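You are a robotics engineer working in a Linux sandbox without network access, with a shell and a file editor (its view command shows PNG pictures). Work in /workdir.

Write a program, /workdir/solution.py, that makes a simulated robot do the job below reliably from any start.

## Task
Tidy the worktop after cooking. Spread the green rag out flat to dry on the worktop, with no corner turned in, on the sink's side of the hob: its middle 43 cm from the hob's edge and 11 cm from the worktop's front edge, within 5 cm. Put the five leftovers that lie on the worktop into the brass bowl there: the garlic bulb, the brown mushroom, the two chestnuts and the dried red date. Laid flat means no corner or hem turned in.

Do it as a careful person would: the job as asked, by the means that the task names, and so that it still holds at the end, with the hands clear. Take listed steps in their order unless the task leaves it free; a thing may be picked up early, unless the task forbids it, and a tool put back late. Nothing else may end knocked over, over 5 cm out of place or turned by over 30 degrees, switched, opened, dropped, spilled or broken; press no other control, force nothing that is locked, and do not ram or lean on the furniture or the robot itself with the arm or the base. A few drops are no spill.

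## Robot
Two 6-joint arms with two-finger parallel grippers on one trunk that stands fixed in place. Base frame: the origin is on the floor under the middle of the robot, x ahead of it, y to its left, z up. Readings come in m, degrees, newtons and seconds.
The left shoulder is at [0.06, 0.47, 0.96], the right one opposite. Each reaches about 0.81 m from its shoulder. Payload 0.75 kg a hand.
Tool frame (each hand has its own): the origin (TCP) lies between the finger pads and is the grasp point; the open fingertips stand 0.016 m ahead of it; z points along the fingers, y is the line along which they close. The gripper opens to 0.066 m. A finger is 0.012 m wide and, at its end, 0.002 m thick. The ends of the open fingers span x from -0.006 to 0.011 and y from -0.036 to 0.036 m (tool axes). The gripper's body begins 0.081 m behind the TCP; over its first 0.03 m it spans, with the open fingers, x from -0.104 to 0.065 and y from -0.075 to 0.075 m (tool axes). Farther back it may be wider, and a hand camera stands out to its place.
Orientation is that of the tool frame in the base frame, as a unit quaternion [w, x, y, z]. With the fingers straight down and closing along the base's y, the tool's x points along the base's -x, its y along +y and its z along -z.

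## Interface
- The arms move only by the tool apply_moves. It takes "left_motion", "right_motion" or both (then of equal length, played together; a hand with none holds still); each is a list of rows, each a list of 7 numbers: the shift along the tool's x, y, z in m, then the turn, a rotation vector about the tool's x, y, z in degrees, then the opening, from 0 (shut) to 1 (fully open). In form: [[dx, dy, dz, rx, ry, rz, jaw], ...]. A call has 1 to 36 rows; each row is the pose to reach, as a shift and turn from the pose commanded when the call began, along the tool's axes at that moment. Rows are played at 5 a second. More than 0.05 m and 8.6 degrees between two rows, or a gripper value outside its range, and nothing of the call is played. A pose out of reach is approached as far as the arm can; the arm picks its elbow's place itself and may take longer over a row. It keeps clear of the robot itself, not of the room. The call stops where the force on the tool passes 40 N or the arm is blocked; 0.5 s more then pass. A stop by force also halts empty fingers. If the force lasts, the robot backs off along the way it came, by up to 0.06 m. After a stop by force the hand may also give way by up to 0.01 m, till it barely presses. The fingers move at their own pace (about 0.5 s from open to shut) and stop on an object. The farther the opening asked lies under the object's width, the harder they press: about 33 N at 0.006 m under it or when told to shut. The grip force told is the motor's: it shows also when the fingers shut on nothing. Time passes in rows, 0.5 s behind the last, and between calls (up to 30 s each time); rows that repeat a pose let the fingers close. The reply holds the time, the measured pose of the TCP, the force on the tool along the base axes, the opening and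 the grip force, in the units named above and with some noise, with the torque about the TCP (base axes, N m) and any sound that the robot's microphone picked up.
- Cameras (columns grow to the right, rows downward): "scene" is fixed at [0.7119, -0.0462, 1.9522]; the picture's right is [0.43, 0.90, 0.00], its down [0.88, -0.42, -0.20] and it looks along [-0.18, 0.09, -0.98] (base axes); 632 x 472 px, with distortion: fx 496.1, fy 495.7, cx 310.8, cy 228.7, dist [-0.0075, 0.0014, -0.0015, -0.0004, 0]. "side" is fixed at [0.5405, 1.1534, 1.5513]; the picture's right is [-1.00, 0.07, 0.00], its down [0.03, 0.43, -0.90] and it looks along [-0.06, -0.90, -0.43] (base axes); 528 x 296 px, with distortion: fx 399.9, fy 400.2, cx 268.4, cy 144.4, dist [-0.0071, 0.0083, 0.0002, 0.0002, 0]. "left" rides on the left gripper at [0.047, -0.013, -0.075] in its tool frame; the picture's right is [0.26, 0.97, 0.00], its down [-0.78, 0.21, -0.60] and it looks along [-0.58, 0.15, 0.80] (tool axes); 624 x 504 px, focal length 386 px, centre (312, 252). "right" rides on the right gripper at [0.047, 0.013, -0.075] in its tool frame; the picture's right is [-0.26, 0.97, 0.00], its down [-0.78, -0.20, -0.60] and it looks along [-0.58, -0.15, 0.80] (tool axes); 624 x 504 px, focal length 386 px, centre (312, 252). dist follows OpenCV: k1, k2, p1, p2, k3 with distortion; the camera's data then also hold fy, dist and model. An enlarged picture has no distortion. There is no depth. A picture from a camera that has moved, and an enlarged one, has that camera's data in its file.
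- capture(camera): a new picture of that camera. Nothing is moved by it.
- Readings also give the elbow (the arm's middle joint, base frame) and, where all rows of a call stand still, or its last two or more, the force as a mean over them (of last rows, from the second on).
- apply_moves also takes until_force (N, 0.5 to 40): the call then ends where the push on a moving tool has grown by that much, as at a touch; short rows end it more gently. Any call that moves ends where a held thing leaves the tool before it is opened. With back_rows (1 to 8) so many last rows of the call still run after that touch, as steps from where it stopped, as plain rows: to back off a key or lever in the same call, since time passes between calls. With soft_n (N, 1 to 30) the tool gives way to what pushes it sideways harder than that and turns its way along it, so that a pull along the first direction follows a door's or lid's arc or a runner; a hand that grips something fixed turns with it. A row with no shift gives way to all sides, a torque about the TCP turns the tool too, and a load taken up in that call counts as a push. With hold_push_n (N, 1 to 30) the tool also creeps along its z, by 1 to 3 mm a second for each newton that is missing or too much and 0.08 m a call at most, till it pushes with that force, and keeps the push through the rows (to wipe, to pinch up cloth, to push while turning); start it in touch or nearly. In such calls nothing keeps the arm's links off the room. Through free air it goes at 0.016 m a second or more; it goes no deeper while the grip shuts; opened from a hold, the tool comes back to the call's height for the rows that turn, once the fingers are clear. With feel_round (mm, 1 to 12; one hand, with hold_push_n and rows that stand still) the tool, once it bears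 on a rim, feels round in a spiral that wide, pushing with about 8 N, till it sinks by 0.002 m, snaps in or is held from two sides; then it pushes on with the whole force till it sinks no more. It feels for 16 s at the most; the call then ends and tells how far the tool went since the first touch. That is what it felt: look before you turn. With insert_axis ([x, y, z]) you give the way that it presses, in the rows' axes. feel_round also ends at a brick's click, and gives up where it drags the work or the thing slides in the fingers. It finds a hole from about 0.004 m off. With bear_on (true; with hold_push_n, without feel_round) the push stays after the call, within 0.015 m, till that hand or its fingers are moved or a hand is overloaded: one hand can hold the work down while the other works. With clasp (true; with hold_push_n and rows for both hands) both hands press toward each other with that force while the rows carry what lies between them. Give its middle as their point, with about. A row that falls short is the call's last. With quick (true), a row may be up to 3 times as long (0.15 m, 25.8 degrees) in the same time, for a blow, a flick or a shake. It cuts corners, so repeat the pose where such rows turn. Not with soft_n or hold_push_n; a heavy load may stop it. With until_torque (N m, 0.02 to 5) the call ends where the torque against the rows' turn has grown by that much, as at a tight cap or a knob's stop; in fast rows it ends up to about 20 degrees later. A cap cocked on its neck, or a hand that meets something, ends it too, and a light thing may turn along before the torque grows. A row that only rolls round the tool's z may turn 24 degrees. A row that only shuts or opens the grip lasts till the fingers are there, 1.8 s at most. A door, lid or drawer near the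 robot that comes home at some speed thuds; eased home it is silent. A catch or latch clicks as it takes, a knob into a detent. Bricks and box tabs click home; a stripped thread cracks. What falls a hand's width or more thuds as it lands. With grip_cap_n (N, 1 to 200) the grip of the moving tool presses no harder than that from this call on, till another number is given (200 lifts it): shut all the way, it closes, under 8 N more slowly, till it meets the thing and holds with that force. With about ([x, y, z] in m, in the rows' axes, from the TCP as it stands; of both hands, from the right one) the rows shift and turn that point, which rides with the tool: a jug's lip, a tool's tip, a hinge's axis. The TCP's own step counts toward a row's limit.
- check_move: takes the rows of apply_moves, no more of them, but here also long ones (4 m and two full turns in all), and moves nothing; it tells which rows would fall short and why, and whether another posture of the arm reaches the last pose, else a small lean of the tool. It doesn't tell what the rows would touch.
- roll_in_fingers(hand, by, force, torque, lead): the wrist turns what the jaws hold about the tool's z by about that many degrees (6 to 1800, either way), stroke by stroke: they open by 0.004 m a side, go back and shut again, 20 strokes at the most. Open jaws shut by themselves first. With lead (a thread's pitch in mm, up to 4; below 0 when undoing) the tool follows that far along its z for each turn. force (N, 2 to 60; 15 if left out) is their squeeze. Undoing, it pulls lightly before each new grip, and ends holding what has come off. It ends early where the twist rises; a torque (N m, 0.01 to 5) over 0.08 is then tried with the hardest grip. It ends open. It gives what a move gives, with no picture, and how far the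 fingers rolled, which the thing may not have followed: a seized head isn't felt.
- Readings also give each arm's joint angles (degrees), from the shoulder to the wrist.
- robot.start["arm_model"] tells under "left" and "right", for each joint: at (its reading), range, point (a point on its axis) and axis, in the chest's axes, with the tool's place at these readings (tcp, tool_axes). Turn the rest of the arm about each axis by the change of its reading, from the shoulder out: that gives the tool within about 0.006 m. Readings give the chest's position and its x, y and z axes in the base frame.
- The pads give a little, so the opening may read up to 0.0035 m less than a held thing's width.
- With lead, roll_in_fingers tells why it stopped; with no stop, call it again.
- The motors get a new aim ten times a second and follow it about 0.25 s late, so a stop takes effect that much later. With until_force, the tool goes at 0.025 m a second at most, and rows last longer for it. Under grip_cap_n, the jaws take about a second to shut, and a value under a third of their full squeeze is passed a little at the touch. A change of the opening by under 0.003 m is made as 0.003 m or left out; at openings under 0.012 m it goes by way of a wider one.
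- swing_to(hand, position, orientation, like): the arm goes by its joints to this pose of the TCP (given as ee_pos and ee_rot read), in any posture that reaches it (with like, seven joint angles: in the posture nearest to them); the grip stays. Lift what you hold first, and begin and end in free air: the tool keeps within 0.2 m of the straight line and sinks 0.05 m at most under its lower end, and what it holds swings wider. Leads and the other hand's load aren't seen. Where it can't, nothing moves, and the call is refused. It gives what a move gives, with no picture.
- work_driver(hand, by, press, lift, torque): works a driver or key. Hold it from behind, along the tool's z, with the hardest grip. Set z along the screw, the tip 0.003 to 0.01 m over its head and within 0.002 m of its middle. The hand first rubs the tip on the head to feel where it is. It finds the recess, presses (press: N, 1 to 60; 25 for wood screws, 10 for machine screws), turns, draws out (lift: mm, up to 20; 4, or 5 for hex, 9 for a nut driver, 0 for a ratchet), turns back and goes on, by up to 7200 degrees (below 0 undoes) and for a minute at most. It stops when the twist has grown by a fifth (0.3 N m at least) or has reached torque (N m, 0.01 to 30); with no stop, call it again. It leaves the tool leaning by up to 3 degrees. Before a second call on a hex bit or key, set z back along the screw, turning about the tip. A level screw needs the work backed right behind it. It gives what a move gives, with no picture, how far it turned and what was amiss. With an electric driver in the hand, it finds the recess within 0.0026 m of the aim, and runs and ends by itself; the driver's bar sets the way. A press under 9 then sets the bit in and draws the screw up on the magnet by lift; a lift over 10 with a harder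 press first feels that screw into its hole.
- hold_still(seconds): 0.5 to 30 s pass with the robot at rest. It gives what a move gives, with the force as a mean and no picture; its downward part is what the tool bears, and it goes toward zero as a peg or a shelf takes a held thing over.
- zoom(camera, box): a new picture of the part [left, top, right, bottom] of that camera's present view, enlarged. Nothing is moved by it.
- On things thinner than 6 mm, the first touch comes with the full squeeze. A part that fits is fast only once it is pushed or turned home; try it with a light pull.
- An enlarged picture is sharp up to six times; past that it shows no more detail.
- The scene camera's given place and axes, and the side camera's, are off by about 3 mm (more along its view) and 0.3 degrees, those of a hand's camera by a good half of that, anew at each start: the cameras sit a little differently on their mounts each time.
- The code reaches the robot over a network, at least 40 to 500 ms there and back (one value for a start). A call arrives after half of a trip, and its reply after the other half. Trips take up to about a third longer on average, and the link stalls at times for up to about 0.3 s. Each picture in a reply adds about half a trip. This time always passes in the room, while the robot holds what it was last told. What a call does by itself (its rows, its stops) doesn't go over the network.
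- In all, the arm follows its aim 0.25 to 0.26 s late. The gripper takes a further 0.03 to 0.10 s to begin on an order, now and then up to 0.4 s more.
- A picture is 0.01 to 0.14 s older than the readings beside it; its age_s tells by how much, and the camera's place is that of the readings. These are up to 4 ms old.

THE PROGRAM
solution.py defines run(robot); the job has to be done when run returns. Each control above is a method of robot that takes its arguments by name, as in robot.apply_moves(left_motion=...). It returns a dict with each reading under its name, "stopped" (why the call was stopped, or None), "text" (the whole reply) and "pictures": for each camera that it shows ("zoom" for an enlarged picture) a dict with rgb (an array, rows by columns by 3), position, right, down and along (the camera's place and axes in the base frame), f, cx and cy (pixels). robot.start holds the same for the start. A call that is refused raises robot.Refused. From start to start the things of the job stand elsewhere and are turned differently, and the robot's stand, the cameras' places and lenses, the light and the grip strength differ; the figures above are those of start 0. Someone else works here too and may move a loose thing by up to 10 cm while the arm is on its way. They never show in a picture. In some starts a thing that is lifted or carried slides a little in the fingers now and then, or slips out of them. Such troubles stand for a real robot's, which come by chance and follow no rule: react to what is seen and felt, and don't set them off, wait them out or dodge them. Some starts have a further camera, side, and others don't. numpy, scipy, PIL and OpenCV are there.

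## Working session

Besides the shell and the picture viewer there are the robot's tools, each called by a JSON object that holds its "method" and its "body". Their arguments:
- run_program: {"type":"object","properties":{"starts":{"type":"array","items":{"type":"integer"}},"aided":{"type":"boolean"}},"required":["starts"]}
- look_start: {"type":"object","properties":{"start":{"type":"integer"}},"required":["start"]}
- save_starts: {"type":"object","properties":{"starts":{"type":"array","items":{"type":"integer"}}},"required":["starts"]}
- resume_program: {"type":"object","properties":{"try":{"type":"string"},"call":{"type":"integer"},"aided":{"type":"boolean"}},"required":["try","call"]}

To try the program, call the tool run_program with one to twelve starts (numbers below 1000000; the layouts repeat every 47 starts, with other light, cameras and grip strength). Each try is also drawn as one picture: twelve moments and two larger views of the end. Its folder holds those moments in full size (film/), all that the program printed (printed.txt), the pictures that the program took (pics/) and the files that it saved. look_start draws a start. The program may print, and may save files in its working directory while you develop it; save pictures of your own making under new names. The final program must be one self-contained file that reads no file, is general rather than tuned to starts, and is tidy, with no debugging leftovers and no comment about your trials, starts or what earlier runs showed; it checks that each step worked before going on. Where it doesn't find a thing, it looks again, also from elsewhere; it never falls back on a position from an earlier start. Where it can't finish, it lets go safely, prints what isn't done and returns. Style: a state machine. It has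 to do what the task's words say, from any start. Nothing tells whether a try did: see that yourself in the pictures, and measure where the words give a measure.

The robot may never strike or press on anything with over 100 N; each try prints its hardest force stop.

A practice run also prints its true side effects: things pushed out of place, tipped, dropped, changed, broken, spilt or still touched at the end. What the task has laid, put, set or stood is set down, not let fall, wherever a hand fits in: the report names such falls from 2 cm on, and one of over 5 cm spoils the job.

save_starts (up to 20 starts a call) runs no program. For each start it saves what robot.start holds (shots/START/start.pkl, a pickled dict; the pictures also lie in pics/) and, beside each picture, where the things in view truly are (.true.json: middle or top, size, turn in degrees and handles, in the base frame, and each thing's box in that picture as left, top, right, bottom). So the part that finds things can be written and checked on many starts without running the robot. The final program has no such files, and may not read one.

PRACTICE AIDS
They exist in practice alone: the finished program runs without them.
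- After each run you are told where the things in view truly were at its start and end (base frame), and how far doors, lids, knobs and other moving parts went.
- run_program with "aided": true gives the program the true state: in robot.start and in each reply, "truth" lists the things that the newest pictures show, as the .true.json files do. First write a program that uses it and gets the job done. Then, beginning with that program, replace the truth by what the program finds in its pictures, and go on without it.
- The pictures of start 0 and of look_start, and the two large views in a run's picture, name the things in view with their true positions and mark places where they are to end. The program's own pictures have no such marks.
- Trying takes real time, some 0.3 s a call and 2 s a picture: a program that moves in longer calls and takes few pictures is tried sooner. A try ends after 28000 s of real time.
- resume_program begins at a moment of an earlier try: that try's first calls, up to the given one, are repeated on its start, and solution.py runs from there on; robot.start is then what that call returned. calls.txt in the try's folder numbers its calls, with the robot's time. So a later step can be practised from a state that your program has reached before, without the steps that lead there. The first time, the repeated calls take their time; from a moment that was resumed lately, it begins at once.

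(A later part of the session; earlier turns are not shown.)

{"method": "run_program", "body": {"starts": [235,236,237,238,239,240,241,244,248,249,260,261]}}

```text
start 235: the program ran to its end; ended at 189 s after 113 calls; force stops 0; side effects: none; picture: runs/013_start235/film.png
truly, at the start (base frame, m): green rag middle [0.56, 0.299, 0.881], its own corners [[0.495, 0.359, 0.881], [0.528, 0.216, 0.881], [0.625, 0.239, 0.881], [0.591, 0.381, 0.881]], 100% lying open; worktop top [0.64, -0.1, 0.88], turned -90.0 degrees; dried jujube middle [0.485, -0.275, 0.888], turned -90.0 degrees; brass bowl middle [0.515, -0.114, 0.908], turned -90.0 degrees; garlic bulb middle [0.597, -0.22, 0.898], turned -6.0 degrees; shiitake mushroom middle [0.566, 0.041, 0.897], turned -33.0 degrees; chestnut middle [0.485, 0.075, 0.89], turned -90.0 degrees; chestnut middle [0.485, 0.13, 0.89], turned -90.0 degrees
truly, at the end (base frame, m): green rag middle [0.581, 0.091, 0.881], its own corners [[0.527, 0.162, 0.881], [0.535, 0.015, 0.881], [0.634, 0.021, 0.881], [0.625, 0.167, 0.881]], 100% lying open; worktop top [0.64, -0.1, 0.88], turned -90.0 degrees; dried jujube middle [0.505, -0.129, 0.892], turned -61.0 degrees; brass bowl middle [0.515, -0.114, 0.908], turned -90.0 degrees; garlic bulb middle [0.544, -0.124, 0.921], turned -60.0 degrees; shiitake mushroom middle [0.495, -0.107, 0.915], turned -45.0 degrees; chestnut middle [0.519, -0.097, 0.894], turned -101.0 degrees; chestnut middle [0.533, -0.12, 0.895], turned -142.0 degrees
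truly, parts that move: top kitchen drawer slides from 0 (shut) to 400 (open) mm: 0 at the start, 0 to 0 on the way, 0 at the end; tap lever turns from 0 (shut) to 55 (open) degrees: 0 at the start, 0 to 0 on the way, 0 at the end
The mushroom isn't between the fingers.
The rag is laid out and the leftovers are in the bowl.

start 236: the program ran to its end; ended at 237 s after 132 calls; force stops 0; side effects: chestnut was let fall 2 cm into its place; picture: runs/013_start236/film.png
truly, at the start (base frame, m): green rag middle [0.56, 0.299, 0.881], its own corners [[0.495, 0.359, 0.881], [0.528, 0.216, 0.881], [0.625, 0.239, 0.881], [0.591, 0.381, 0.881]], 100% lying open; worktop top [0.64, -0.1, 0.88], turned -90.0 degrees; dried jujube middle [0.485, -0.275, 0.888], turned -90.0 degrees; brass bowl middle [0.515, -0.114, 0.908], turned -90.0 degrees; garlic bulb middle [0.572, -0.224, 0.898], turned -169.0 degrees; shiitake mushroom middle [0.538, 0.001, 0.897], turned -56.0 degrees; chestnut middle [0.485, 0.075, 0.89], turned -90.0 degrees; chestnut middle [0.485, 0.13, 0.89], turned -90.0 degrees
truly, at the end (base frame, m): green rag middle [0.576, 0.094, 0.881], its own corners [[0.519, 0.162, 0.881], [0.536, 0.014, 0.881], [0.634, 0.028, 0.881], [0.616, 0.173, 0.881]], 100% lying open; worktop top [0.64, -0.1, 0.88], turned -90.0 degrees; dried jujube middle [0.5, -0.103, 0.892], turned -37.0 degrees; brass bowl middle [0.515, -0.114, 0.908], turned -90.0 degrees; garlic bulb middle [0.517, -0.139, 0.914], turned -149.0 degrees; shiitake mushroom middle [0.522, -0.094, 0.915], turned -30.0 degrees; chestnut middle [0.499, -0.131, 0.895], turned -80.0 degrees; chestnut middle [0.535, -0.12, 0.894], turned -144.0 degrees
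truly, parts that move: top kitchen drawer slides from 0 (shut) to 400 (open) mm: 0 at the start, 0 to 0 on the way, 0 at the end; tap lever turns from 0 (shut) to 55 (open) degrees: 0 at the start, 0 to 0 on the way, 0 at the end
Stopped in carry: stopped in row 7 (right hand): the held thing left the tool; the commanded pose is now the measured one
The rag is laid out and the leftovers are in the bowl.

start 237: the program ran to its end; ended at 217 s after 127 calls; force stops 0; side effects: none; picture: runs/013_start237/film.png
truly, at the start (base frame, m): green rag middle [0.56, 0.199, 0.881], its own corners [[0.495, 0.259, 0.881], [0.528, 0.116, 0.881], [0.625, 0.14, 0.881], [0.591, 0.281, 0.881]], 100% lying open; worktop top [0.64, -0.2, 0.88], turned -90.0 degrees; dried jujube middle [0.485, -0.375, 0.888], turned -90.0 degrees; brass bowl middle [0.515, -0.214, 0.908], turned -90.0 degrees; garlic bulb middle [0.585, -0.322, 0.898], turned 3.0 degrees; shiitake mushroom middle [0.641, -0.094, 0.897], turned -73.0 degrees; chestnut middle [0.485, -0.025, 0.89], turned -90.0 degrees; chestnut middle [0.485, 0.03, 0.89], turned -90.0 degrees
truly, at the end (base frame, m): green rag middle [0.579, -0.011, 0.881], its own corners [[0.52, 0.056, 0.881], [0.54, -0.091, 0.881], [0.637, -0.077, 0.881], [0.617, 0.068, 0.881]], 100% lying open; worktop top [0.64, -0.2, 0.88], turned -90.0 degrees; dried jujube middle [0.499, -0.2, 0.892], turned -31.0 degrees; brass bowl middle [0.515, -0.214, 0.908], turned -90.0 degrees; garlic bulb middle [0.535, -0.198, 0.919], turned 110.0 degrees; shiitake mushroom middle [0.5, -0.229, 0.914], turned -55.0 degrees; chestnut middle [0.526, -0.232, 0.894], turned 174.0 degrees; chestnut middle [0.525, -0.202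, 0.894], turned -107.0 degrees
truly, parts that move: top kitchen drawer slides from 0 (shut) to 400 (open) mm: 0 at the start, 0 to 0 on the way, 0 at the end; tap lever turns from 0 (shut) to 55 (open) degrees: 0 at the start, 0 to 0 on the way, 0 at the end
The rag is laid out and the leftovers are in the bowl.

start 238: the program ran to its end; ended at 179 s after 116 calls; force stops 0; side effects: none; picture: runs/013_start238/film.png
truly, at the start (base frame, m): green rag middle [0.56, 0.299, 0.881], its own corners [[0.495, 0.359, 0.881], [0.528, 0.216, 0.881], [0.625, 0.239, 0.881], [0.591, 0.381, 0.881]], 100% lying open; worktop top [0.64, -0.1, 0.88], turned -90.0 degrees; dried jujube middle [0.485, -0.275, 0.888], turned -90.0 degrees; brass bowl middle [0.515, -0.114, 0.908], turned -90.0 degrees; garlic bulb middle [0.583, -0.234, 0.898], turned 153.0 degrees; shiitake mushroom middle [0.605, 0.024, 0.897], turned 68.0 degrees; chestnut middle [0.485, 0.075, 0.89], turned -90.0 degrees; chestnut middle [0.485, 0.13, 0.89], turned -90.0 degrees
truly, at the end (base frame, m): green rag middle [0.58, 0.088, 0.881], its own corners [[0.52, 0.154, 0.881], [0.54, 0.008, 0.881], [0.638, 0.022, 0.881], [0.618, 0.168, 0.881]], 100% lying open; worktop top [0.64, -0.1, 0.88], turned -90.0 degrees; dried jujube middle [0.507, -0.1, 0.892], turned -6.0 degrees; brass bowl middle [0.515, -0.114, 0.908], turned -90.0 degrees; garlic bulb middle [0.516, -0.092, 0.917], turned -150.0 degrees; shiitake mushroom middle [0.514, -0.135, 0.913], turned 85.0 degrees; chestnut middle [0.488, -0.121, 0.896], turned -72.0 degrees; chestnut middle [0.532, -0.11, 0.894], turned -149.0 degrees
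truly, parts that move: top kitchen drawer slides from 0 (shut) to 400 (open) mm: 0 at the start, 0 to 0 on the way, 0 at the end; tap lever turns from 0 (shut) to 55 (open) degrees: 0 at the start, 0 to 0 on the way, 0 at the end
The rag is laid out and the leftovers are in the bowl.

start 239: the program ran to its end; ended at 241 s after 116 calls; force stops 0; side effects: none; picture: runs/013_start239/film.png
truly, at the start (base frame, m): green rag middle [0.56, 0.249, 0.881], its own corners [[0.495, 0.309, 0.881], [0.528, 0.166, 0.881], [0.625, 0.19, 0.881], [0.591, 0.331, 0.881]], 100% lying open; worktop top [0.64, -0.15, 0.88], turned -90.0 degrees; dried jujube middle [0.485, -0.325, 0.888], turned -90.0 degrees; brass bowl middle [0.515, -0.164, 0.908], turned -90.0 degrees; garlic bulb middle [0.589, -0.318, 0.898], turned -10.0 degrees; shiitake mushroom middle [0.558, 0.026, 0.897], turned -84.0 degrees; chestnut middle [0.485, 0.025, 0.89], turned -90.0 degrees; chestnut middle [0.485, 0.08, 0.89], turned -90.0 degrees
truly, at the end (base frame, m): green rag middle [0.583, 0.04, 0.881], its own corners [[0.533, 0.114, 0.881], [0.535, -0.035, 0.881], [0.634, -0.032, 0.881], [0.631, 0.114, 0.881]], 100% lying open; worktop top [0.64, -0.15, 0.88], turned -90.0 degrees; dried jujube middle [0.516, -0.165, 0.892], turned -59.0 degrees; brass bowl middle [0.515, -0.164, 0.908], turned -90.0 degrees; garlic bulb middle [0.533, -0.145, 0.929], turned -18.0 degrees; shiitake mushroom middle [0.497, -0.174, 0.915], turned -44.0 degrees; chestnut middle [0.538, -0.149, 0.895], turned -17.0 degrees; chestnut middle [0.531, -0.179, 0.896], turned -105.0 degrees
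truly, parts that move: top kitchen drawer slides from 0 (shut) to 400 (open) mm: 0 at the start, 0 to 0 on the way, 0 at the end; tap lever turns from 0 (shut) to 55 (open) degrees: 0 at the start, 0 to 0 on the way, 0 at the end
The rag is laid out and the leftovers are in the bowl.

start 240: the program ran to its end; ended at 192 s after 116 calls; force stops 0; side effects: none; picture: runs/013_start240/film.png
truly, at the start (base frame, m): green rag middle [0.56, 0.299, 0.881], its own corners [[0.495, 0.359, 0.881], [0.528, 0.216, 0.881], [0.625, 0.24, 0.881], [0.591, 0.381, 0.881]], 100% lying open; worktop top [0.64, -0.1, 0.88], turned -90.0 degrees; dried jujube middle [0.485, -0.275, 0.888], turned -90.0 degrees; brass bowl middle [0.515, -0.114, 0.908], turned -90.0 degrees; garlic bulb middle [0.594, -0.235, 0.898], turned -138.0 degrees; shiitake mushroom middle [0.518, 0.016, 0.897], turned -2.0 degrees; chestnut middle [0.485, 0.075, 0.89], turned -90.0 degrees; chestnut middle [0.485, 0.13, 0.89], turned -90.0 degrees
truly, at the end (base frame, m): green rag middle [0.584, 0.09, 0.881], its own corners [[0.534, 0.164, 0.881], [0.535, 0.015, 0.881], [0.634, 0.018, 0.881], [0.632, 0.164, 0.881]], 100% lying open; worktop top [0.64, -0.1, 0.88], turned -90.0 degrees; brass bowl middle [0.515, -0.114, 0.908], turned -90.0 degrees; garlic bulb middle [0.525, -0.091, 0.932], turned -63.0 degrees; shiitake mushroom middle [0.5, -0.129, 0.915], turned -1.0 degrees; chestnut middle [0.503, -0.097, 0.899], turned -126.0 degrees; chestnut middle [0.533, -0.125, 0.895], turned -160.0 degrees
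truly, parts that move: top kitchen drawer slides from 0 (shut) to 400 (open) mm: 0 at the start, 0 to 0 on the way, 0 at the end; tap lever turns from 0 (shut) to 55 (open) degrees: 0 at the start, 0 to 0 on the way, 0 at the end
The rag is laid out and the leftovers are in the bowl.

start 241: the program ran to its end; ended at 179 s after 116 calls; force stops 0; side effects: none; picture: runs/013_start241/film.png
truly, at the start (base frame, m): green rag middle [0.56, 0.299, 0.881], its own corners [[0.495, 0.359, 0.881], [0.528, 0.216, 0.881], [0.625, 0.24, 0.881], [0.591, 0.381, 0.881]], 100% lying open; worktop top [0.64, -0.1, 0.88], turned -90.0 degrees; dried jujube middle [0.485, -0.275, 0.888], turned -90.0 degrees; brass bowl middle [0.515, -0.114, 0.908], turned -90.0 degrees; garlic bulb middle [0.551, -0.222, 0.898], turned -65.0 degrees; shiitake mushroom middle [0.612, 0.002, 0.897], turned 52.0 degrees; chestnut middle [0.485, 0.075, 0.89], turned -90.0 degrees; chestnut middle [0.485, 0.13, 0.89], turned -90.0 degrees
truly, at the end (base frame, m): green rag middle [0.585, 0.094, 0.881], its own corners [[0.535, 0.167, 0.881], [0.536, 0.019, 0.881], [0.635, 0.021, 0.881], [0.633, 0.168, 0.881]], 100% lying open; worktop top [0.64, -0.1, 0.88], turned -90.0 degrees; brass bowl middle [0.515, -0.114, 0.908], turned -90.0 degrees; garlic bulb middle [0.496, -0.131, 0.915], turned -115.0 degrees; shiitake mushroom middle [0.531, -0.127, 0.912], turned 78.0 degrees; chestnut middle [0.533, -0.102, 0.895], turned -134.0 degrees; chestnut middle [0.514, -0.084, 0.901], turned -176.0 degrees
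truly, parts that move: top kitchen drawer slides from 0 (shut) to 400 (open) mm: 0 at the start, 0 to 0 on the way, 0 at the end; tap lever turns from 0 (shut) to 55 (open) degrees: 0 at the start, 0 to 0 on the way, 0 at the end
The rag is laid out and the leftovers are in the bowl.

start 244: the program ran to its end; ended at 166 s after 101 calls; force stops 0; side effects: none; picture: runs/013_start244/film.png
truly, at the start (base frame, m): green rag middle [0.56, 0.249, 0.881], its own corners [[0.495, 0.309, 0.881], [0.528, 0.166, 0.881], [0.625, 0.189, 0.881], [0.591, 0.331, 0.881]], 100% lying open; worktop top [0.64, -0.15, 0.88], turned -90.0 degrees; dried jujube middle [0.485, -0.325, 0.888], turned -90.0 degrees; brass bowl middle [0.515, -0.164, 0.908], turned -90.0 degrees; garlic bulb middle [0.625, -0.182, 0.898], turned -168.0 degrees; shiitake mushroom middle [0.62, -0.011, 0.897], turned 27.0 degrees; chestnut middle [0.485, 0.025, 0.89], turned -90.0 degrees; chestnut middle [0.485, 0.08, 0.89], turned -90.0 degrees
truly, at the end (base frame, m): green rag middle [0.582, 0.042, 0.881], its own corners [[0.531, 0.114, 0.881], [0.535, -0.034, 0.881], [0.634, -0.029, 0.881], [0.629, 0.116, 0.881]], 100% lying open; worktop top [0.64, -0.15, 0.88], turned -90.0 degrees; dried jujube middle [0.528, -0.153, 0.892], turned -46.0 degrees; brass bowl middle [0.515, -0.164, 0.908], turned -90.0 degrees; garlic bulb middle [0.625, -0.182, 0.898], turned -168.0 degrees; shiitake mushroom middle [0.53, -0.177, 0.912], turned 45.0 degrees; chestnut middle [0.506, -0.174, 0.894], turned -95.0 degrees; chestnut middle [0.496, -0.15, 0.9], turned -141.0 degrees
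truly, parts that move: top kitchen drawer slides from 0 (shut) to 400 (open) mm: 0 at the start, 0 to 0 on the way, 0 at the end; tap lever turns from 0 (shut) to 55 (open) degrees: 0 at the start, 0 to 0 on the way, 0 at the end
Not done: a garlic still lies on the worktop.

start 248: the program ran to its end; ended at 209 s after 127 calls; force stops 0; side effects: none; picture: runs/013_start248/film.png
truly, at the start (base frame, m): green rag middle [0.61, 0.249, 0.881], its own corners [[0.545, 0.309, 0.881], [0.578, 0.166, 0.881], [0.675, 0.19, 0.881], [0.641, 0.331, 0.881]], 100% lying open; worktop top [0.69, -0.15, 0.88], turned -90.0 degrees; dried jujube middle [0.535, -0.325, 0.888], turned -90.0 degrees; brass bowl middle [0.565, -0.164, 0.908], turned -90.0 degrees; garlic bulb middle [0.593, -0.28, 0.898], turned 96.0 degrees; shiitake mushroom middle [0.609, 0.029, 0.897], turned -45.0 degrees; chestnut middle [0.535, 0.025, 0.89], turned -90.0 degrees; chestnut middle [0.535, 0.08, 0.89], turned -90.0 degrees
truly, at the end (base frame, m): green rag middle [0.628, 0.054, 0.881], its own corners [[0.558, 0.108, 0.881], [0.605, -0.033, 0.881], [0.698, 0.0, 0.881], [0.651, 0.138, 0.881]], 100% lying open; worktop top [0.69, -0.15, 0.88], turned -90.0 degrees; dried jujube middle [0.565, -0.162, 0.892], turned -55.0 degrees; brass bowl middle [0.565, -0.164, 0.908], turned -90.0 degrees; garlic bulb middle [0.572, -0.138, 0.914], turned 62.0 degrees; shiitake mushroom middle [0.564, -0.187, 0.916], turned -23.0 degrees; chestnut middle [0.54, -0.162, 0.899], turned -90.0 degrees; chestnut middle [0.588, -0.165, 0.896], turned -121.0 degrees
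truly, parts that move: top kitchen drawer slides from 0 (shut) to 400 (open) mm: 0 at the start, 0 to 0 on the way, 0 at the end; tap lever turns from 0 (shut) to 55 (open) degrees: 0 at the start, 0 to 0 on the way, 0 at the end
The rag is laid out and the leftovers are in the bowl.

start 249: the program ran to its end; ended at 209 s after 116 calls; force stops 0; side effects: none; picture: runs/013_start249/film.png
truly, at the start (base frame, m): green rag middle [0.61, 0.249, 0.881], its own corners [[0.545, 0.309, 0.881], [0.578, 0.166, 0.881], [0.675, 0.19, 0.881], [0.641, 0.331, 0.881]], 100% lying open; worktop top [0.69, -0.15, 0.88], turned -90.0 degrees; dried jujube middle [0.535, -0.325, 0.888], turned -90.0 degrees; brass bowl middle [0.565, -0.164, 0.908], turned -90.0 degrees; garlic bulb middle [0.659, -0.333, 0.898], turned 17.0 degrees; shiitake mushroom middle [0.626, 0.003, 0.897], turned 136.0 degrees; chestnut middle [0.535, 0.025, 0.89], turned -90.0 degrees; chestnut middle [0.535, 0.08, 0.89], turned -90.0 degrees
truly, at the end (base frame, m): green rag middle [0.627, 0.049, 0.881], its own corners [[0.564, 0.111, 0.881], [0.594, -0.034, 0.881], [0.69, -0.012, 0.881], [0.66, 0.13, 0.881]], 100% lying open; worktop top [0.69, -0.15, 0.88], turned -90.0 degrees; dried jujube middle [0.572, -0.15, 0.892], turned -54.0 degrees; brass bowl middle [0.565, -0.164, 0.908], turned -90.0 degrees; garlic bulb middle [0.579, -0.146, 0.916], turned 69.0 degrees; shiitake mushroom middle [0.548, -0.181, 0.921], turned 178.0 degrees; chestnut middle [0.55, -0.168, 0.894], turned -95.0 degrees; chestnut middle [0.578, -0.178, 0.895], turned -103.0 degrees
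truly, parts that move: top kitchen drawer slides from 0 (shut) to 400 (open) mm: 0 at the start, 0 to 0 on the way, 0 at the end; tap lever turns from 0 (shut) to 55 (open) degrees: 0 at the start, 0 to 0 on the way, 0 at the end
The rag is laid out and the leftovers are in the bowl.

start 260: the program ran to its end; ended at 227 s after 132 calls; force stops 0; side effects: none; picture: runs/013_start260/film.png
truly, at the start (base frame, m): green rag middle [0.61, 0.299, 0.881], its own corners [[0.545, 0.359, 0.881], [0.578, 0.216, 0.881], [0.675, 0.24, 0.881], [0.641, 0.381, 0.881]], 100% lying open; worktop top [0.69, -0.1, 0.88], turned -90.0 degrees; dried jujube middle [0.535, -0.275, 0.888], turned -90.0 degrees; brass bowl middle [0.565, -0.114, 0.908], turned -90.0 degrees; garlic bulb middle [0.677, -0.192, 0.898], turned 72.0 degrees; shiitake mushroom middle [0.611, 0.052, 0.897], turned 157.0 degrees; chestnut middle [0.535, 0.075, 0.89], turned -90.0 degrees; chestnut middle [0.535, 0.13, 0.89], turned -90.0 degrees
truly, at the end (base frame, m): green rag middle [0.633, 0.084, 0.881], its own corners [[0.584, 0.158, 0.881], [0.584, 0.009, 0.881], [0.683, 0.011, 0.881], [0.682, 0.157, 0.881]], 100% lying open; worktop top [0.69, -0.1, 0.88], turned -90.0 degrees; dried jujube middle [0.564, -0.092, 0.892], turned -86.0 degrees; brass bowl middle [0.565, -0.114, 0.908], turned -90.0 degrees; garlic bulb middle [0.54, -0.117, 0.921], turned 14.0 degrees; shiitake mushroom middle [0.577, -0.124, 0.909], turned 158.0 degrees; chestnut middle [0.549, -0.115, 0.894], turned -95.0 degrees; chestnut middle [0.585, -0.089, 0.912], turned -12.0 degrees
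truly, parts that move: top kitchen drawer slides from 0 (shut) to 400 (open) mm: 0 at the start, 0 to 0 on the way, 0 at the end; tap lever turns from 0 (shut) to 55 (open) degrees: 0 at the start, 0 to 0 on the way, 0 at the end
The rag is laid out and the leftovers are in the bowl.

start 261: the program ran to its end; ended at 299 s after 182 calls; force stops 0; side effects: none; picture: runs/013_start261/film.png
truly, at the start (base frame, m): green rag middle [0.61, 0.299, 0.881], its own corners [[0.545, 0.359, 0.881], [0.578, 0.216, 0.881], [0.675, 0.239, 0.881], [0.641, 0.381, 0.881]], 100% lying open; worktop top [0.69, -0.1, 0.88], turned -90.0 degrees; dried jujube middle [0.535, -0.275, 0.888], turned -90.0 degrees; brass bowl middle [0.565, -0.114, 0.908], turned -90.0 degrees; garlic bulb middle [0.615, -0.273, 0.898], turned -164.0 degrees; shiitake mushroom middle [0.612, 0.077, 0.897], turned 89.0 degrees; chestnut middle [0.535, 0.075, 0.89], turned -90.0 degrees; chestnut middle [0.535, 0.13, 0.89], turned -90.0 degrees
truly, at the end (base frame, m): green rag middle [0.624, 0.092, 0.881], its own corners [[0.554, 0.146, 0.881], [0.6, 0.007, 0.881], [0.693, 0.038, 0.881], [0.649, 0.177, 0.881]], 100% lying open; worktop top [0.69, -0.1, 0.88], turned -90.0 degrees; dried jujube middle [0.566, -0.099, 0.892], turned -65.0 degrees; brass bowl middle [0.565, -0.113, 0.908], turned -89.0 degrees; garlic bulb middle [0.543, -0.102, 0.916], turned 141.0 degrees; shiitake mushroom middle [0.578, -0.126, 0.91], turned 106.0 degrees; chestnut middle [0.55, -0.12, 0.894], turned -87.0 degrees; chestnut middle [0.581, -0.087, 0.905], turned -56.0 degrees
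truly, parts that move: top kitchen drawer slides from 0 (shut) to 400 (open) mm: 0 at the start, 0 to 0 on the way, 0 at the end
The fingers don't get down round the chestnut.
The fingers don't get down round the chestnut.
The rag is laid out and the leftovers are in the bowl.
```

```bash
cd /workdir/runs && f() { grep -v '^   locate\|^move\|^  \[\|^STATE\|^still\|^look' 013_start$1/debug.txt | sed 's/rag (array.*dtype=float32)) //' | cut -c1-200; }; echo 244; f 244 | tail -4; echo 235; f 235 | head -6; echo 236; f 236 | grep -B3 -A2 STOPPED; echo 261; f 261 | grep -v '^grip\|options' | sed -n '12,34p'; for s in 237 248; do grep 'SURVEY\|slide' 013_start$s/debug.txt | cut -c1-100 | head -9; done
```

```text
244
grip right 0.0223 t 159.9 jaw 0.0224 0.1
SURVEY 6 bowl [ 0.513 -0.16 ] [('garlic', 0.624, -0.177)] in: ['mushroom']
  options garlic [None, None, None, None]
rag corner gaps [2.5 1.6 3.6 4. ] [0.1   0.149]
235
SURVEY 0 bowl [ 0.517 -0.115] [('date', 0.488, -0.276), ('mushroom', 0.568, 0.041), ('chestnut', 0.486, 0.13), ('chestnut', 0.486, 0.075), ('garlic', 0.597, -0.222)] in: []
PLAN mushroom left worktop at [0.565 0.043 0.916] yaw -40 tilt 32 width 0.012 open 0.036 cost 1.1 6.1 release [ 0.504 -0.01   0.916] tilt 32.0
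settle miss [ 0.7 -0.2  5.9]
grip left 0.0 t 20.9 jaw 0.0 6.3
grip left 0.012 t 22.1 jaw 0.012 0.0
SURVEY 1 bowl [ 0.517 -0.115] [('date', 0.488, -0.276), ('mushroom', 0.631, -0.022), ('chestnut', 0.486, 0.13), ('chestnut', 0.486, 0.075), ('garlic', 0.597, -0.222)] in: []
236
PLAN chestnut right bowl at [0.478 0.073 0.899] yaw 28 tilt 48 width 0.033 open 0.051 cost 3.1 6.1 release [ 0.529 -0.102  0.929] tilt 24.0
settle miss [-0.7 -0.   2.5]
grip right 0.0 t 103.8 jaw 0.0299 6.6
STOPPED stopped in row 7 (right hand): the held thing left the tool; the commanded pose is now the measured one | TEXT t: 107.1 ; left_ee_pos: [0.2474, 0.2566, 1.0793] ; left_ee_rot: [-0.013, 0.283, 0
grip right 0.012 t 108.7 jaw 0.0121 0.0
SURVEY 4 bowl [ 0.517 -0.113] [('mushroom', 0.506, 0.004), ('chestnut', 0.488, 0.131), ('chestnut', 0.516, 0.05), ('garlic', 0.574, -0.223)] in: []
261
settle miss [-1.   0.1  2.1]
SURVEY 3 bowl [ 0.562 -0.113] [('date', 0.533, -0.275), ('mushroom', 0.554, -0.011), ('chestnut', 0.533, 0.076), ('chestnut', 0.572, 0.205), ('garlic', 0.613, -0.271)] in: []
PLAN slide left [0.621 0.094 0.901] [0.638 0.077 0.901] tilt 48.0
press miss [ 0.6 -1.3 -1.8]
slide miss [ 0.5 -0.2 -1.5]
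SURVEY 4 bowl [ 0.562 -0.113] [('date', 0.533, -0.275), ('mushroom', 0.554, -0.011), ('chestnut', 0.533, 0.076), ('chestnut', 0.572, 0.205), ('garlic', 0.613, -0.271)] in: []
PLAN date right bowl at [ 0.534 -0.275  0.898] yaw 4 tilt 0 width 0.022 open 0.045 cost 0.2 3.2 release [ 0.566 -0.105  0.913] tilt 24.0
settle miss [0.2 1.1 1.4]
settle miss [-1.2  0.8  0. ]
SURVEY 5 bowl [ 0.562 -0.113] [('mushroom', 0.554, -0.011), ('chestnut', 0.533, 0.076), ('chestnut', 0.572, 0.205), ('garlic', 0.613, -0.271)] in: []
PLAN chestnut right bowl at [0.529 0.074 0.899] yaw 49 tilt 48 width 0.03 open 0.054 cost 3.4 6.6 release [ 0.562 -0.111  0.927] tilt 24.0
settle miss [-0.1  0.3  2.5]
settle miss [-0.7  1.  -1.7]
SURVEY 6 bowl [ 0.562 -0.113] [('mushroom', 0.554, -0.011), ('chestnut', 0.572, 0.205), ('garlic', 0.613, -0.271)] in: []
PLAN chestnut left worktop at [0.571 0.205 0.9  ] yaw -45 tilt 28 width 0.029 open 0.054 cost 0.7 12.6 release [0.552 0.061 0.901] tilt 28.0
settle miss [-1.7 -0.1 -0.8]
settle miss [0.7 0.6 2.8]
SURVEY 7 bowl [ 0.562 -0.113] [('mushroom', 0.554, -0.011), ('chestnut', 0.554, 0.061), ('garlic', 0.613, -0.271)] in: []
PLAN chestnut right bowl at [0.551 0.058 0.898] yaw 59 tilt 52 width 0.031 open 0.048 cost 4.9 8.3 release [ 0.567 -0.103  0.927] tilt 32.0
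settle miss [2.7 0.9 7.9]
SURVEY 8 bowl [ 0.562 -0.113] [('mushroom', 0.554, -0.011), ('chestnut', 0.554, 0.061), ('garlic', 0.613, -0.271)] in: []
PLAN chestnut right bowl at [0.551 0.058 0.898] yaw 59 tilt 52 width 0.031 open 0.048 cost 9.3 12.7 release [ 0.567 -0.103  0.927] tilt 32.0
settle miss [1.7 1.1 8. ]
SURVEY 0 rag (array([0.085, 0.639]), array([0.1  , 0.148], dtype=float32)) bowl [ 0.515 -0.21 ] [('d
SURVEY 1 rag (array([0.085, 0.639]), array([0.1  , 0.148], dtype=float32)) bowl [ 0.515 -0.21 ] [('d
STATE slide_rag
PLAN slide left [0.546 0.204 0.901] [ 0.572 -0.002  0.901] tilt 40.0
slide miss [ 1.6 -1.  -0.8]
SURVEY 2 rag (array([0.092, 0.483]), array([0.1  , 0.149], dtype=float32)) bowl [ 0.515 -0.21 ] [('d
STATE slide_rag
PLAN slide right [0.572 0.013 0.901] [ 0.578 -0.04   0.901] tilt 48.0
slide miss [-1.1  2.5 -2. ]
SURVEY 0 rag (array([0.085, 0.64 ]), array([0.1  , 0.147], dtype=float32)) bowl [ 0.56  -0.168] [('d
SURVEY 1 rag (array([0.085, 0.64 ]), array([0.1  , 0.147], dtype=float32)) bowl [ 0.56  -0.168] [('d
STATE slide_rag
PLAN slide left [0.582 0.231 0.901] [0.605 0.026 0.901] tilt 40.0
slide miss [-0.1 -0.2 -3.9]
SURVEY 2 rag (array([0.104, 0.453]), array([0.1  , 0.148], dtype=float32)) bowl [ 0.56  -0.168] [('d
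STATE slide_rag
PLAN slide left [0.609 0.056 0.901] [0.616 0.037 0.901] tilt 48.0
slide miss [ 0.9 -1.2 -2.9]
```

View /workdir/runs/013_start244/survey06.jpg

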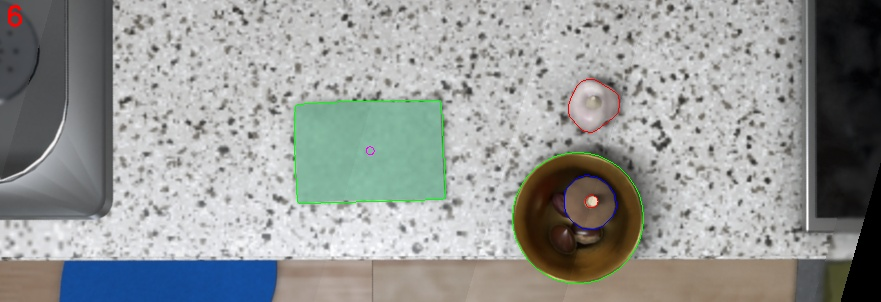

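```bash
cd /workdir/runs/013_start261 && grep -v '^   locate\|^STATE\|^still\|options' debug.txt | grep -A9 'yaw 59' | cut -c1-215 | head -22; grep -v '^   locate\|^move\|^  \[\|^STATE\|^still\|^look\|options' debug.txt | sed 's/rag (array.*dtype=float32)) //' | cut -c1-170 | sed -n '7,11p;/cost 9.3/,$p' | grep -v '^grip' | head -24; ls film
```

```text
PLAN chestnut right bowl at [0.551 0.058 0.898] yaw 59 tilt 52 width 0.031 open 0.048 cost 4.9 8.3 release [ 0.567 -0.103  0.927] tilt 32.0
move right 16 t 188.7 miss mm [0.9 0.9 2.7] ways [-1  1 -1  1 -1 -1] travel [ -6.8  54.6 -41.   25.  -62.4 -51.9] excess [-0.01 -0.09  0.59  0.29 -0.16 -0.14] J3 59.0 minJ5 28.0 F [-18.8, -15.9, -0.8] jaw 0.0477 0.0
  [114 capture]
look right [0.5363 0.0356 0.9643] surprise mm [-0.7  2.7  0.8] deg [-0.1  0.  -0. ]
move right 8 t 191.3 miss mm [-0.3 -0.   0.9] ways [ 1  1 -1  1 -1 -1] travel [ 0.5  8.5 -5.4  1.4 -2.9 -1.3] excess [-0.1   0.05  0.36  0.15 -0.14 -0.11] J3 54.0 minJ5 26.0 F [-18.9, -17.6, 1.0] jaw 0.0477 0.1
move right 4 t 192.8 miss mm [2.2 0.4 8.3] ways [ 1  1 -1 -1 -1  1] travel [ 0.1  1.9 -2.5 -0.3 -0.2  0.1] excess [-0.04  0.43  0.78  0.14 -0.16  0.04] J3 51.0 minJ5 25.0 F [-18.8, -17.9, 3.9] jaw 0.0477 0.2
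move right 3 t 194.0 miss mm [2.7 0.9 8. ] ways [ 1  1  1  1 -1  1] travel [ 0.   0.1  0.1  0.2 -0.5 -0.3] excess [-0.06  0.31  0.36 -0.1   0.33  0.39] J3 51.0 minJ5 25.0 F [5.8, 3.9, 6.6] jaw 0.0477 0.2
settle miss [2.7 0.9 7.9]
move right 9 t 196.5 miss mm [ 0.3 -1.   0.5] ways [-1 -1 -1 -1  1  1] travel [-0.4 -7.2  1.2 -3.9  5.5  4.4] excess [ 0.06  0.22 -0.38 -0.04  0.25  0.03] J3 52.0 minJ5 26.0 F [-2.4, -1.9, -8.8] jaw 0.0477 0.1
move right 16 t 200.3 miss mm [-0.9 -1.  -1.9] ways [ 1 -1  1  1  1  1] travel [  6.5 -58.6  48.6 -22.4  60.1  49. ] excess [-0.09  0.31 -0.67  0.04  0.43 -0.08] J3 101.0 minJ5 31.0 F [9.5, 9.8, 5.4] jaw 0.0477 0.1
--
PLAN chestnut right bowl at [0.551 0.058 0.898] yaw 59 tilt 52 width 0.031 open 0.048 cost 9.3 12.7 release [ 0.567 -0.103  0.927] tilt 32.0
move right 16 t 206.9 miss mm [ 0.9 -0.2  2.9] ways [-1  1 -1  1 -1 -1] travel [ -6.8  54.6 -40.8  24.5 -62.4 -51.5] excess [-0.03  0.06  0.5   1.1  -0.3  -1.05] J3 60.0 minJ5 28.0 F [-18.8, -15.4, -1.3] jaw 0.0477 
  [125 capture]
look right [0.537  0.0317 0.9637] surprise mm [ 0.1 -0.1 -0.1] deg [-0.  -0.1 -0. ]
move right 8 t 209.5 miss mm [1.6 0.3 1.9] ways [ 1  1 -1  1 -1 -1] travel [ 0.6  9.3 -6.9  1.8 -2.5 -1.6] excess [ 0.04 -0.16  1.01  0.28 -0.54 -0.39] J3 53.0 minJ5 26.0 F [-20.5, -18.3, 2.3] jaw 0.0477 0.0
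move right 4 t 211.0 miss mm [ 1.6 -0.8  8. ] ways [ 1  1 -1 -1 -1  1] travel [ 0.2  1.2 -1.2 -0.7 -0.8  0.4] excess [ 0.04  0.57  0.45  0.51 -0.24 -0.18] J3 52.0 minJ5 26.0 F [-17.5, -17.3, 4.7] jaw 0.0477 0.0
move right 3 t 212.2 miss mm [1.7 1.1 8.1] ways [ 1  1 -1  1  1 -1] travel [ 0.1  0.5 -1.  -0.3  0.7  0.1] excess [-0.03  0.24  0.91  0.71 -0.52 -0.19] J3 51.0 minJ5 25.0 F [-18.6, -16.9, 3.8] jaw 0.0477 0.3
settle miss [1.7 1.1 8. ]
move right 9 t 214.6 miss mm [0.8 0.4 1.1] ways [-1 -1 -1 -1  1  1] travel [-0.3 -6.6 -0.2 -4.3  6.5  4.9] excess [-0.01 -0.28  0.86  0.63 -0.69 -0.67] J3 51.0 minJ5 27.0 F [-2.9, -1.3, -9.4] jaw 0.0477 0.0
move right 16 t 218.5 miss mm [-0.6 -1.  -0.7] ways [ 1 -1  1  1  1  1] travel [  6.4 -59.4  50.4 -21.2  58.2  47.8] excess [-0.14  0.44 -0.6   0.19  0.5   0.02] J3 101.0 minJ5 33.0 F [9.5, 10.3, 6.3] jaw 0.0477 0.0
SURVEY 1 bowl [ 0.562 -0.113] [('date', 0.533, -0.275), ('mushroom', 0.554, -0.011), ('chestnut', 0.533, 0.131), ('chestnut', 0.533, 0.076), ('garlic', 0.613, -0.271)] in
PLAN slide left [0.598 0.272 0.901] [0.615 0.063 0.901] tilt 40.0
press miss [ 1.7 -0.3 -2. ]
slide miss [ 1.1 -0.7 -1.9]
SURVEY 2 bowl [ 0.562 -0.113] [('date', 0.533, -0.275), ('mushroom', 0.554, -0.011), ('chestnut', 0.533, 0.131), ('chestnut', 0.533, 0.076), ('garlic', 0.613, -0.271)] in
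PLAN chestnut right bowl at [0.551 0.058 0.898] yaw 59 tilt 52 width 0.031 open 0.048 cost 9.3 12.7 release [ 0.567 -0.103  0.927] tilt 32.0
settle miss [1.7 1.1 8. ]
SURVEY 9 bowl [ 0.562 -0.113] [('mushroom', 0.555, -0.011), ('chestnut', 0.554, 0.061), ('garlic', 0.613, -0.271)] in: []
PLAN mushroom right bowl at [ 0.548 -0.011  0.915] yaw 7 tilt 48 width 0.012 open 0.024 cost 3.0 5.7 release [ 0.58  -0.126  0.94 ] tilt 32.0
settle miss [-0.3  0.6  0.4]
settle miss [-1.3  0.5  0.2]
SURVEY 10 bowl [ 0.562 -0.113] [('chestnut', 0.554, 0.061), ('garlic', 0.613, -0.271)] in: ['mushroom']
PLAN chestnut right bowl at [0.545 0.057 0.898] yaw 35 tilt 52 width 0.032 open 0.057 cost 6.1 13.2 release [ 0.578 -0.094  0.933] tilt 40.0
settle miss [-0.6 -1.2  0.9]
settle miss [ 0.5 -0.4 -1.7]
SURVEY 11 bowl [ 0.562 -0.113] [('garlic', 0.613, -0.271)] in: ['mushroom']
PLAN garlic right bowl at [ 0.614 -0.272  0.9  ] yaw 50 tilt 16 width 0.049 open 0.066 cost 0.6 5.0 release [ 0.55  -0.114  0.948] tilt 24.0
settle miss [1.8 0.  1.7]
settle miss [-0.6  0.8 -2.1]
SURVEY 12 bowl [ 0.562 -0.113] [] in: ['mushroom', 'garlic']
rag corner gaps [2.9 1.7 3.7 3.1] [0.101 0.149]
00_0s.png
01_12s.png
02_34s.png
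03_61s.png
04_81s.png
05_100s.png
06_128s.png
07_157s.png
08_182s.png
09_231s.png
10_274s.png
11_299s.png
```

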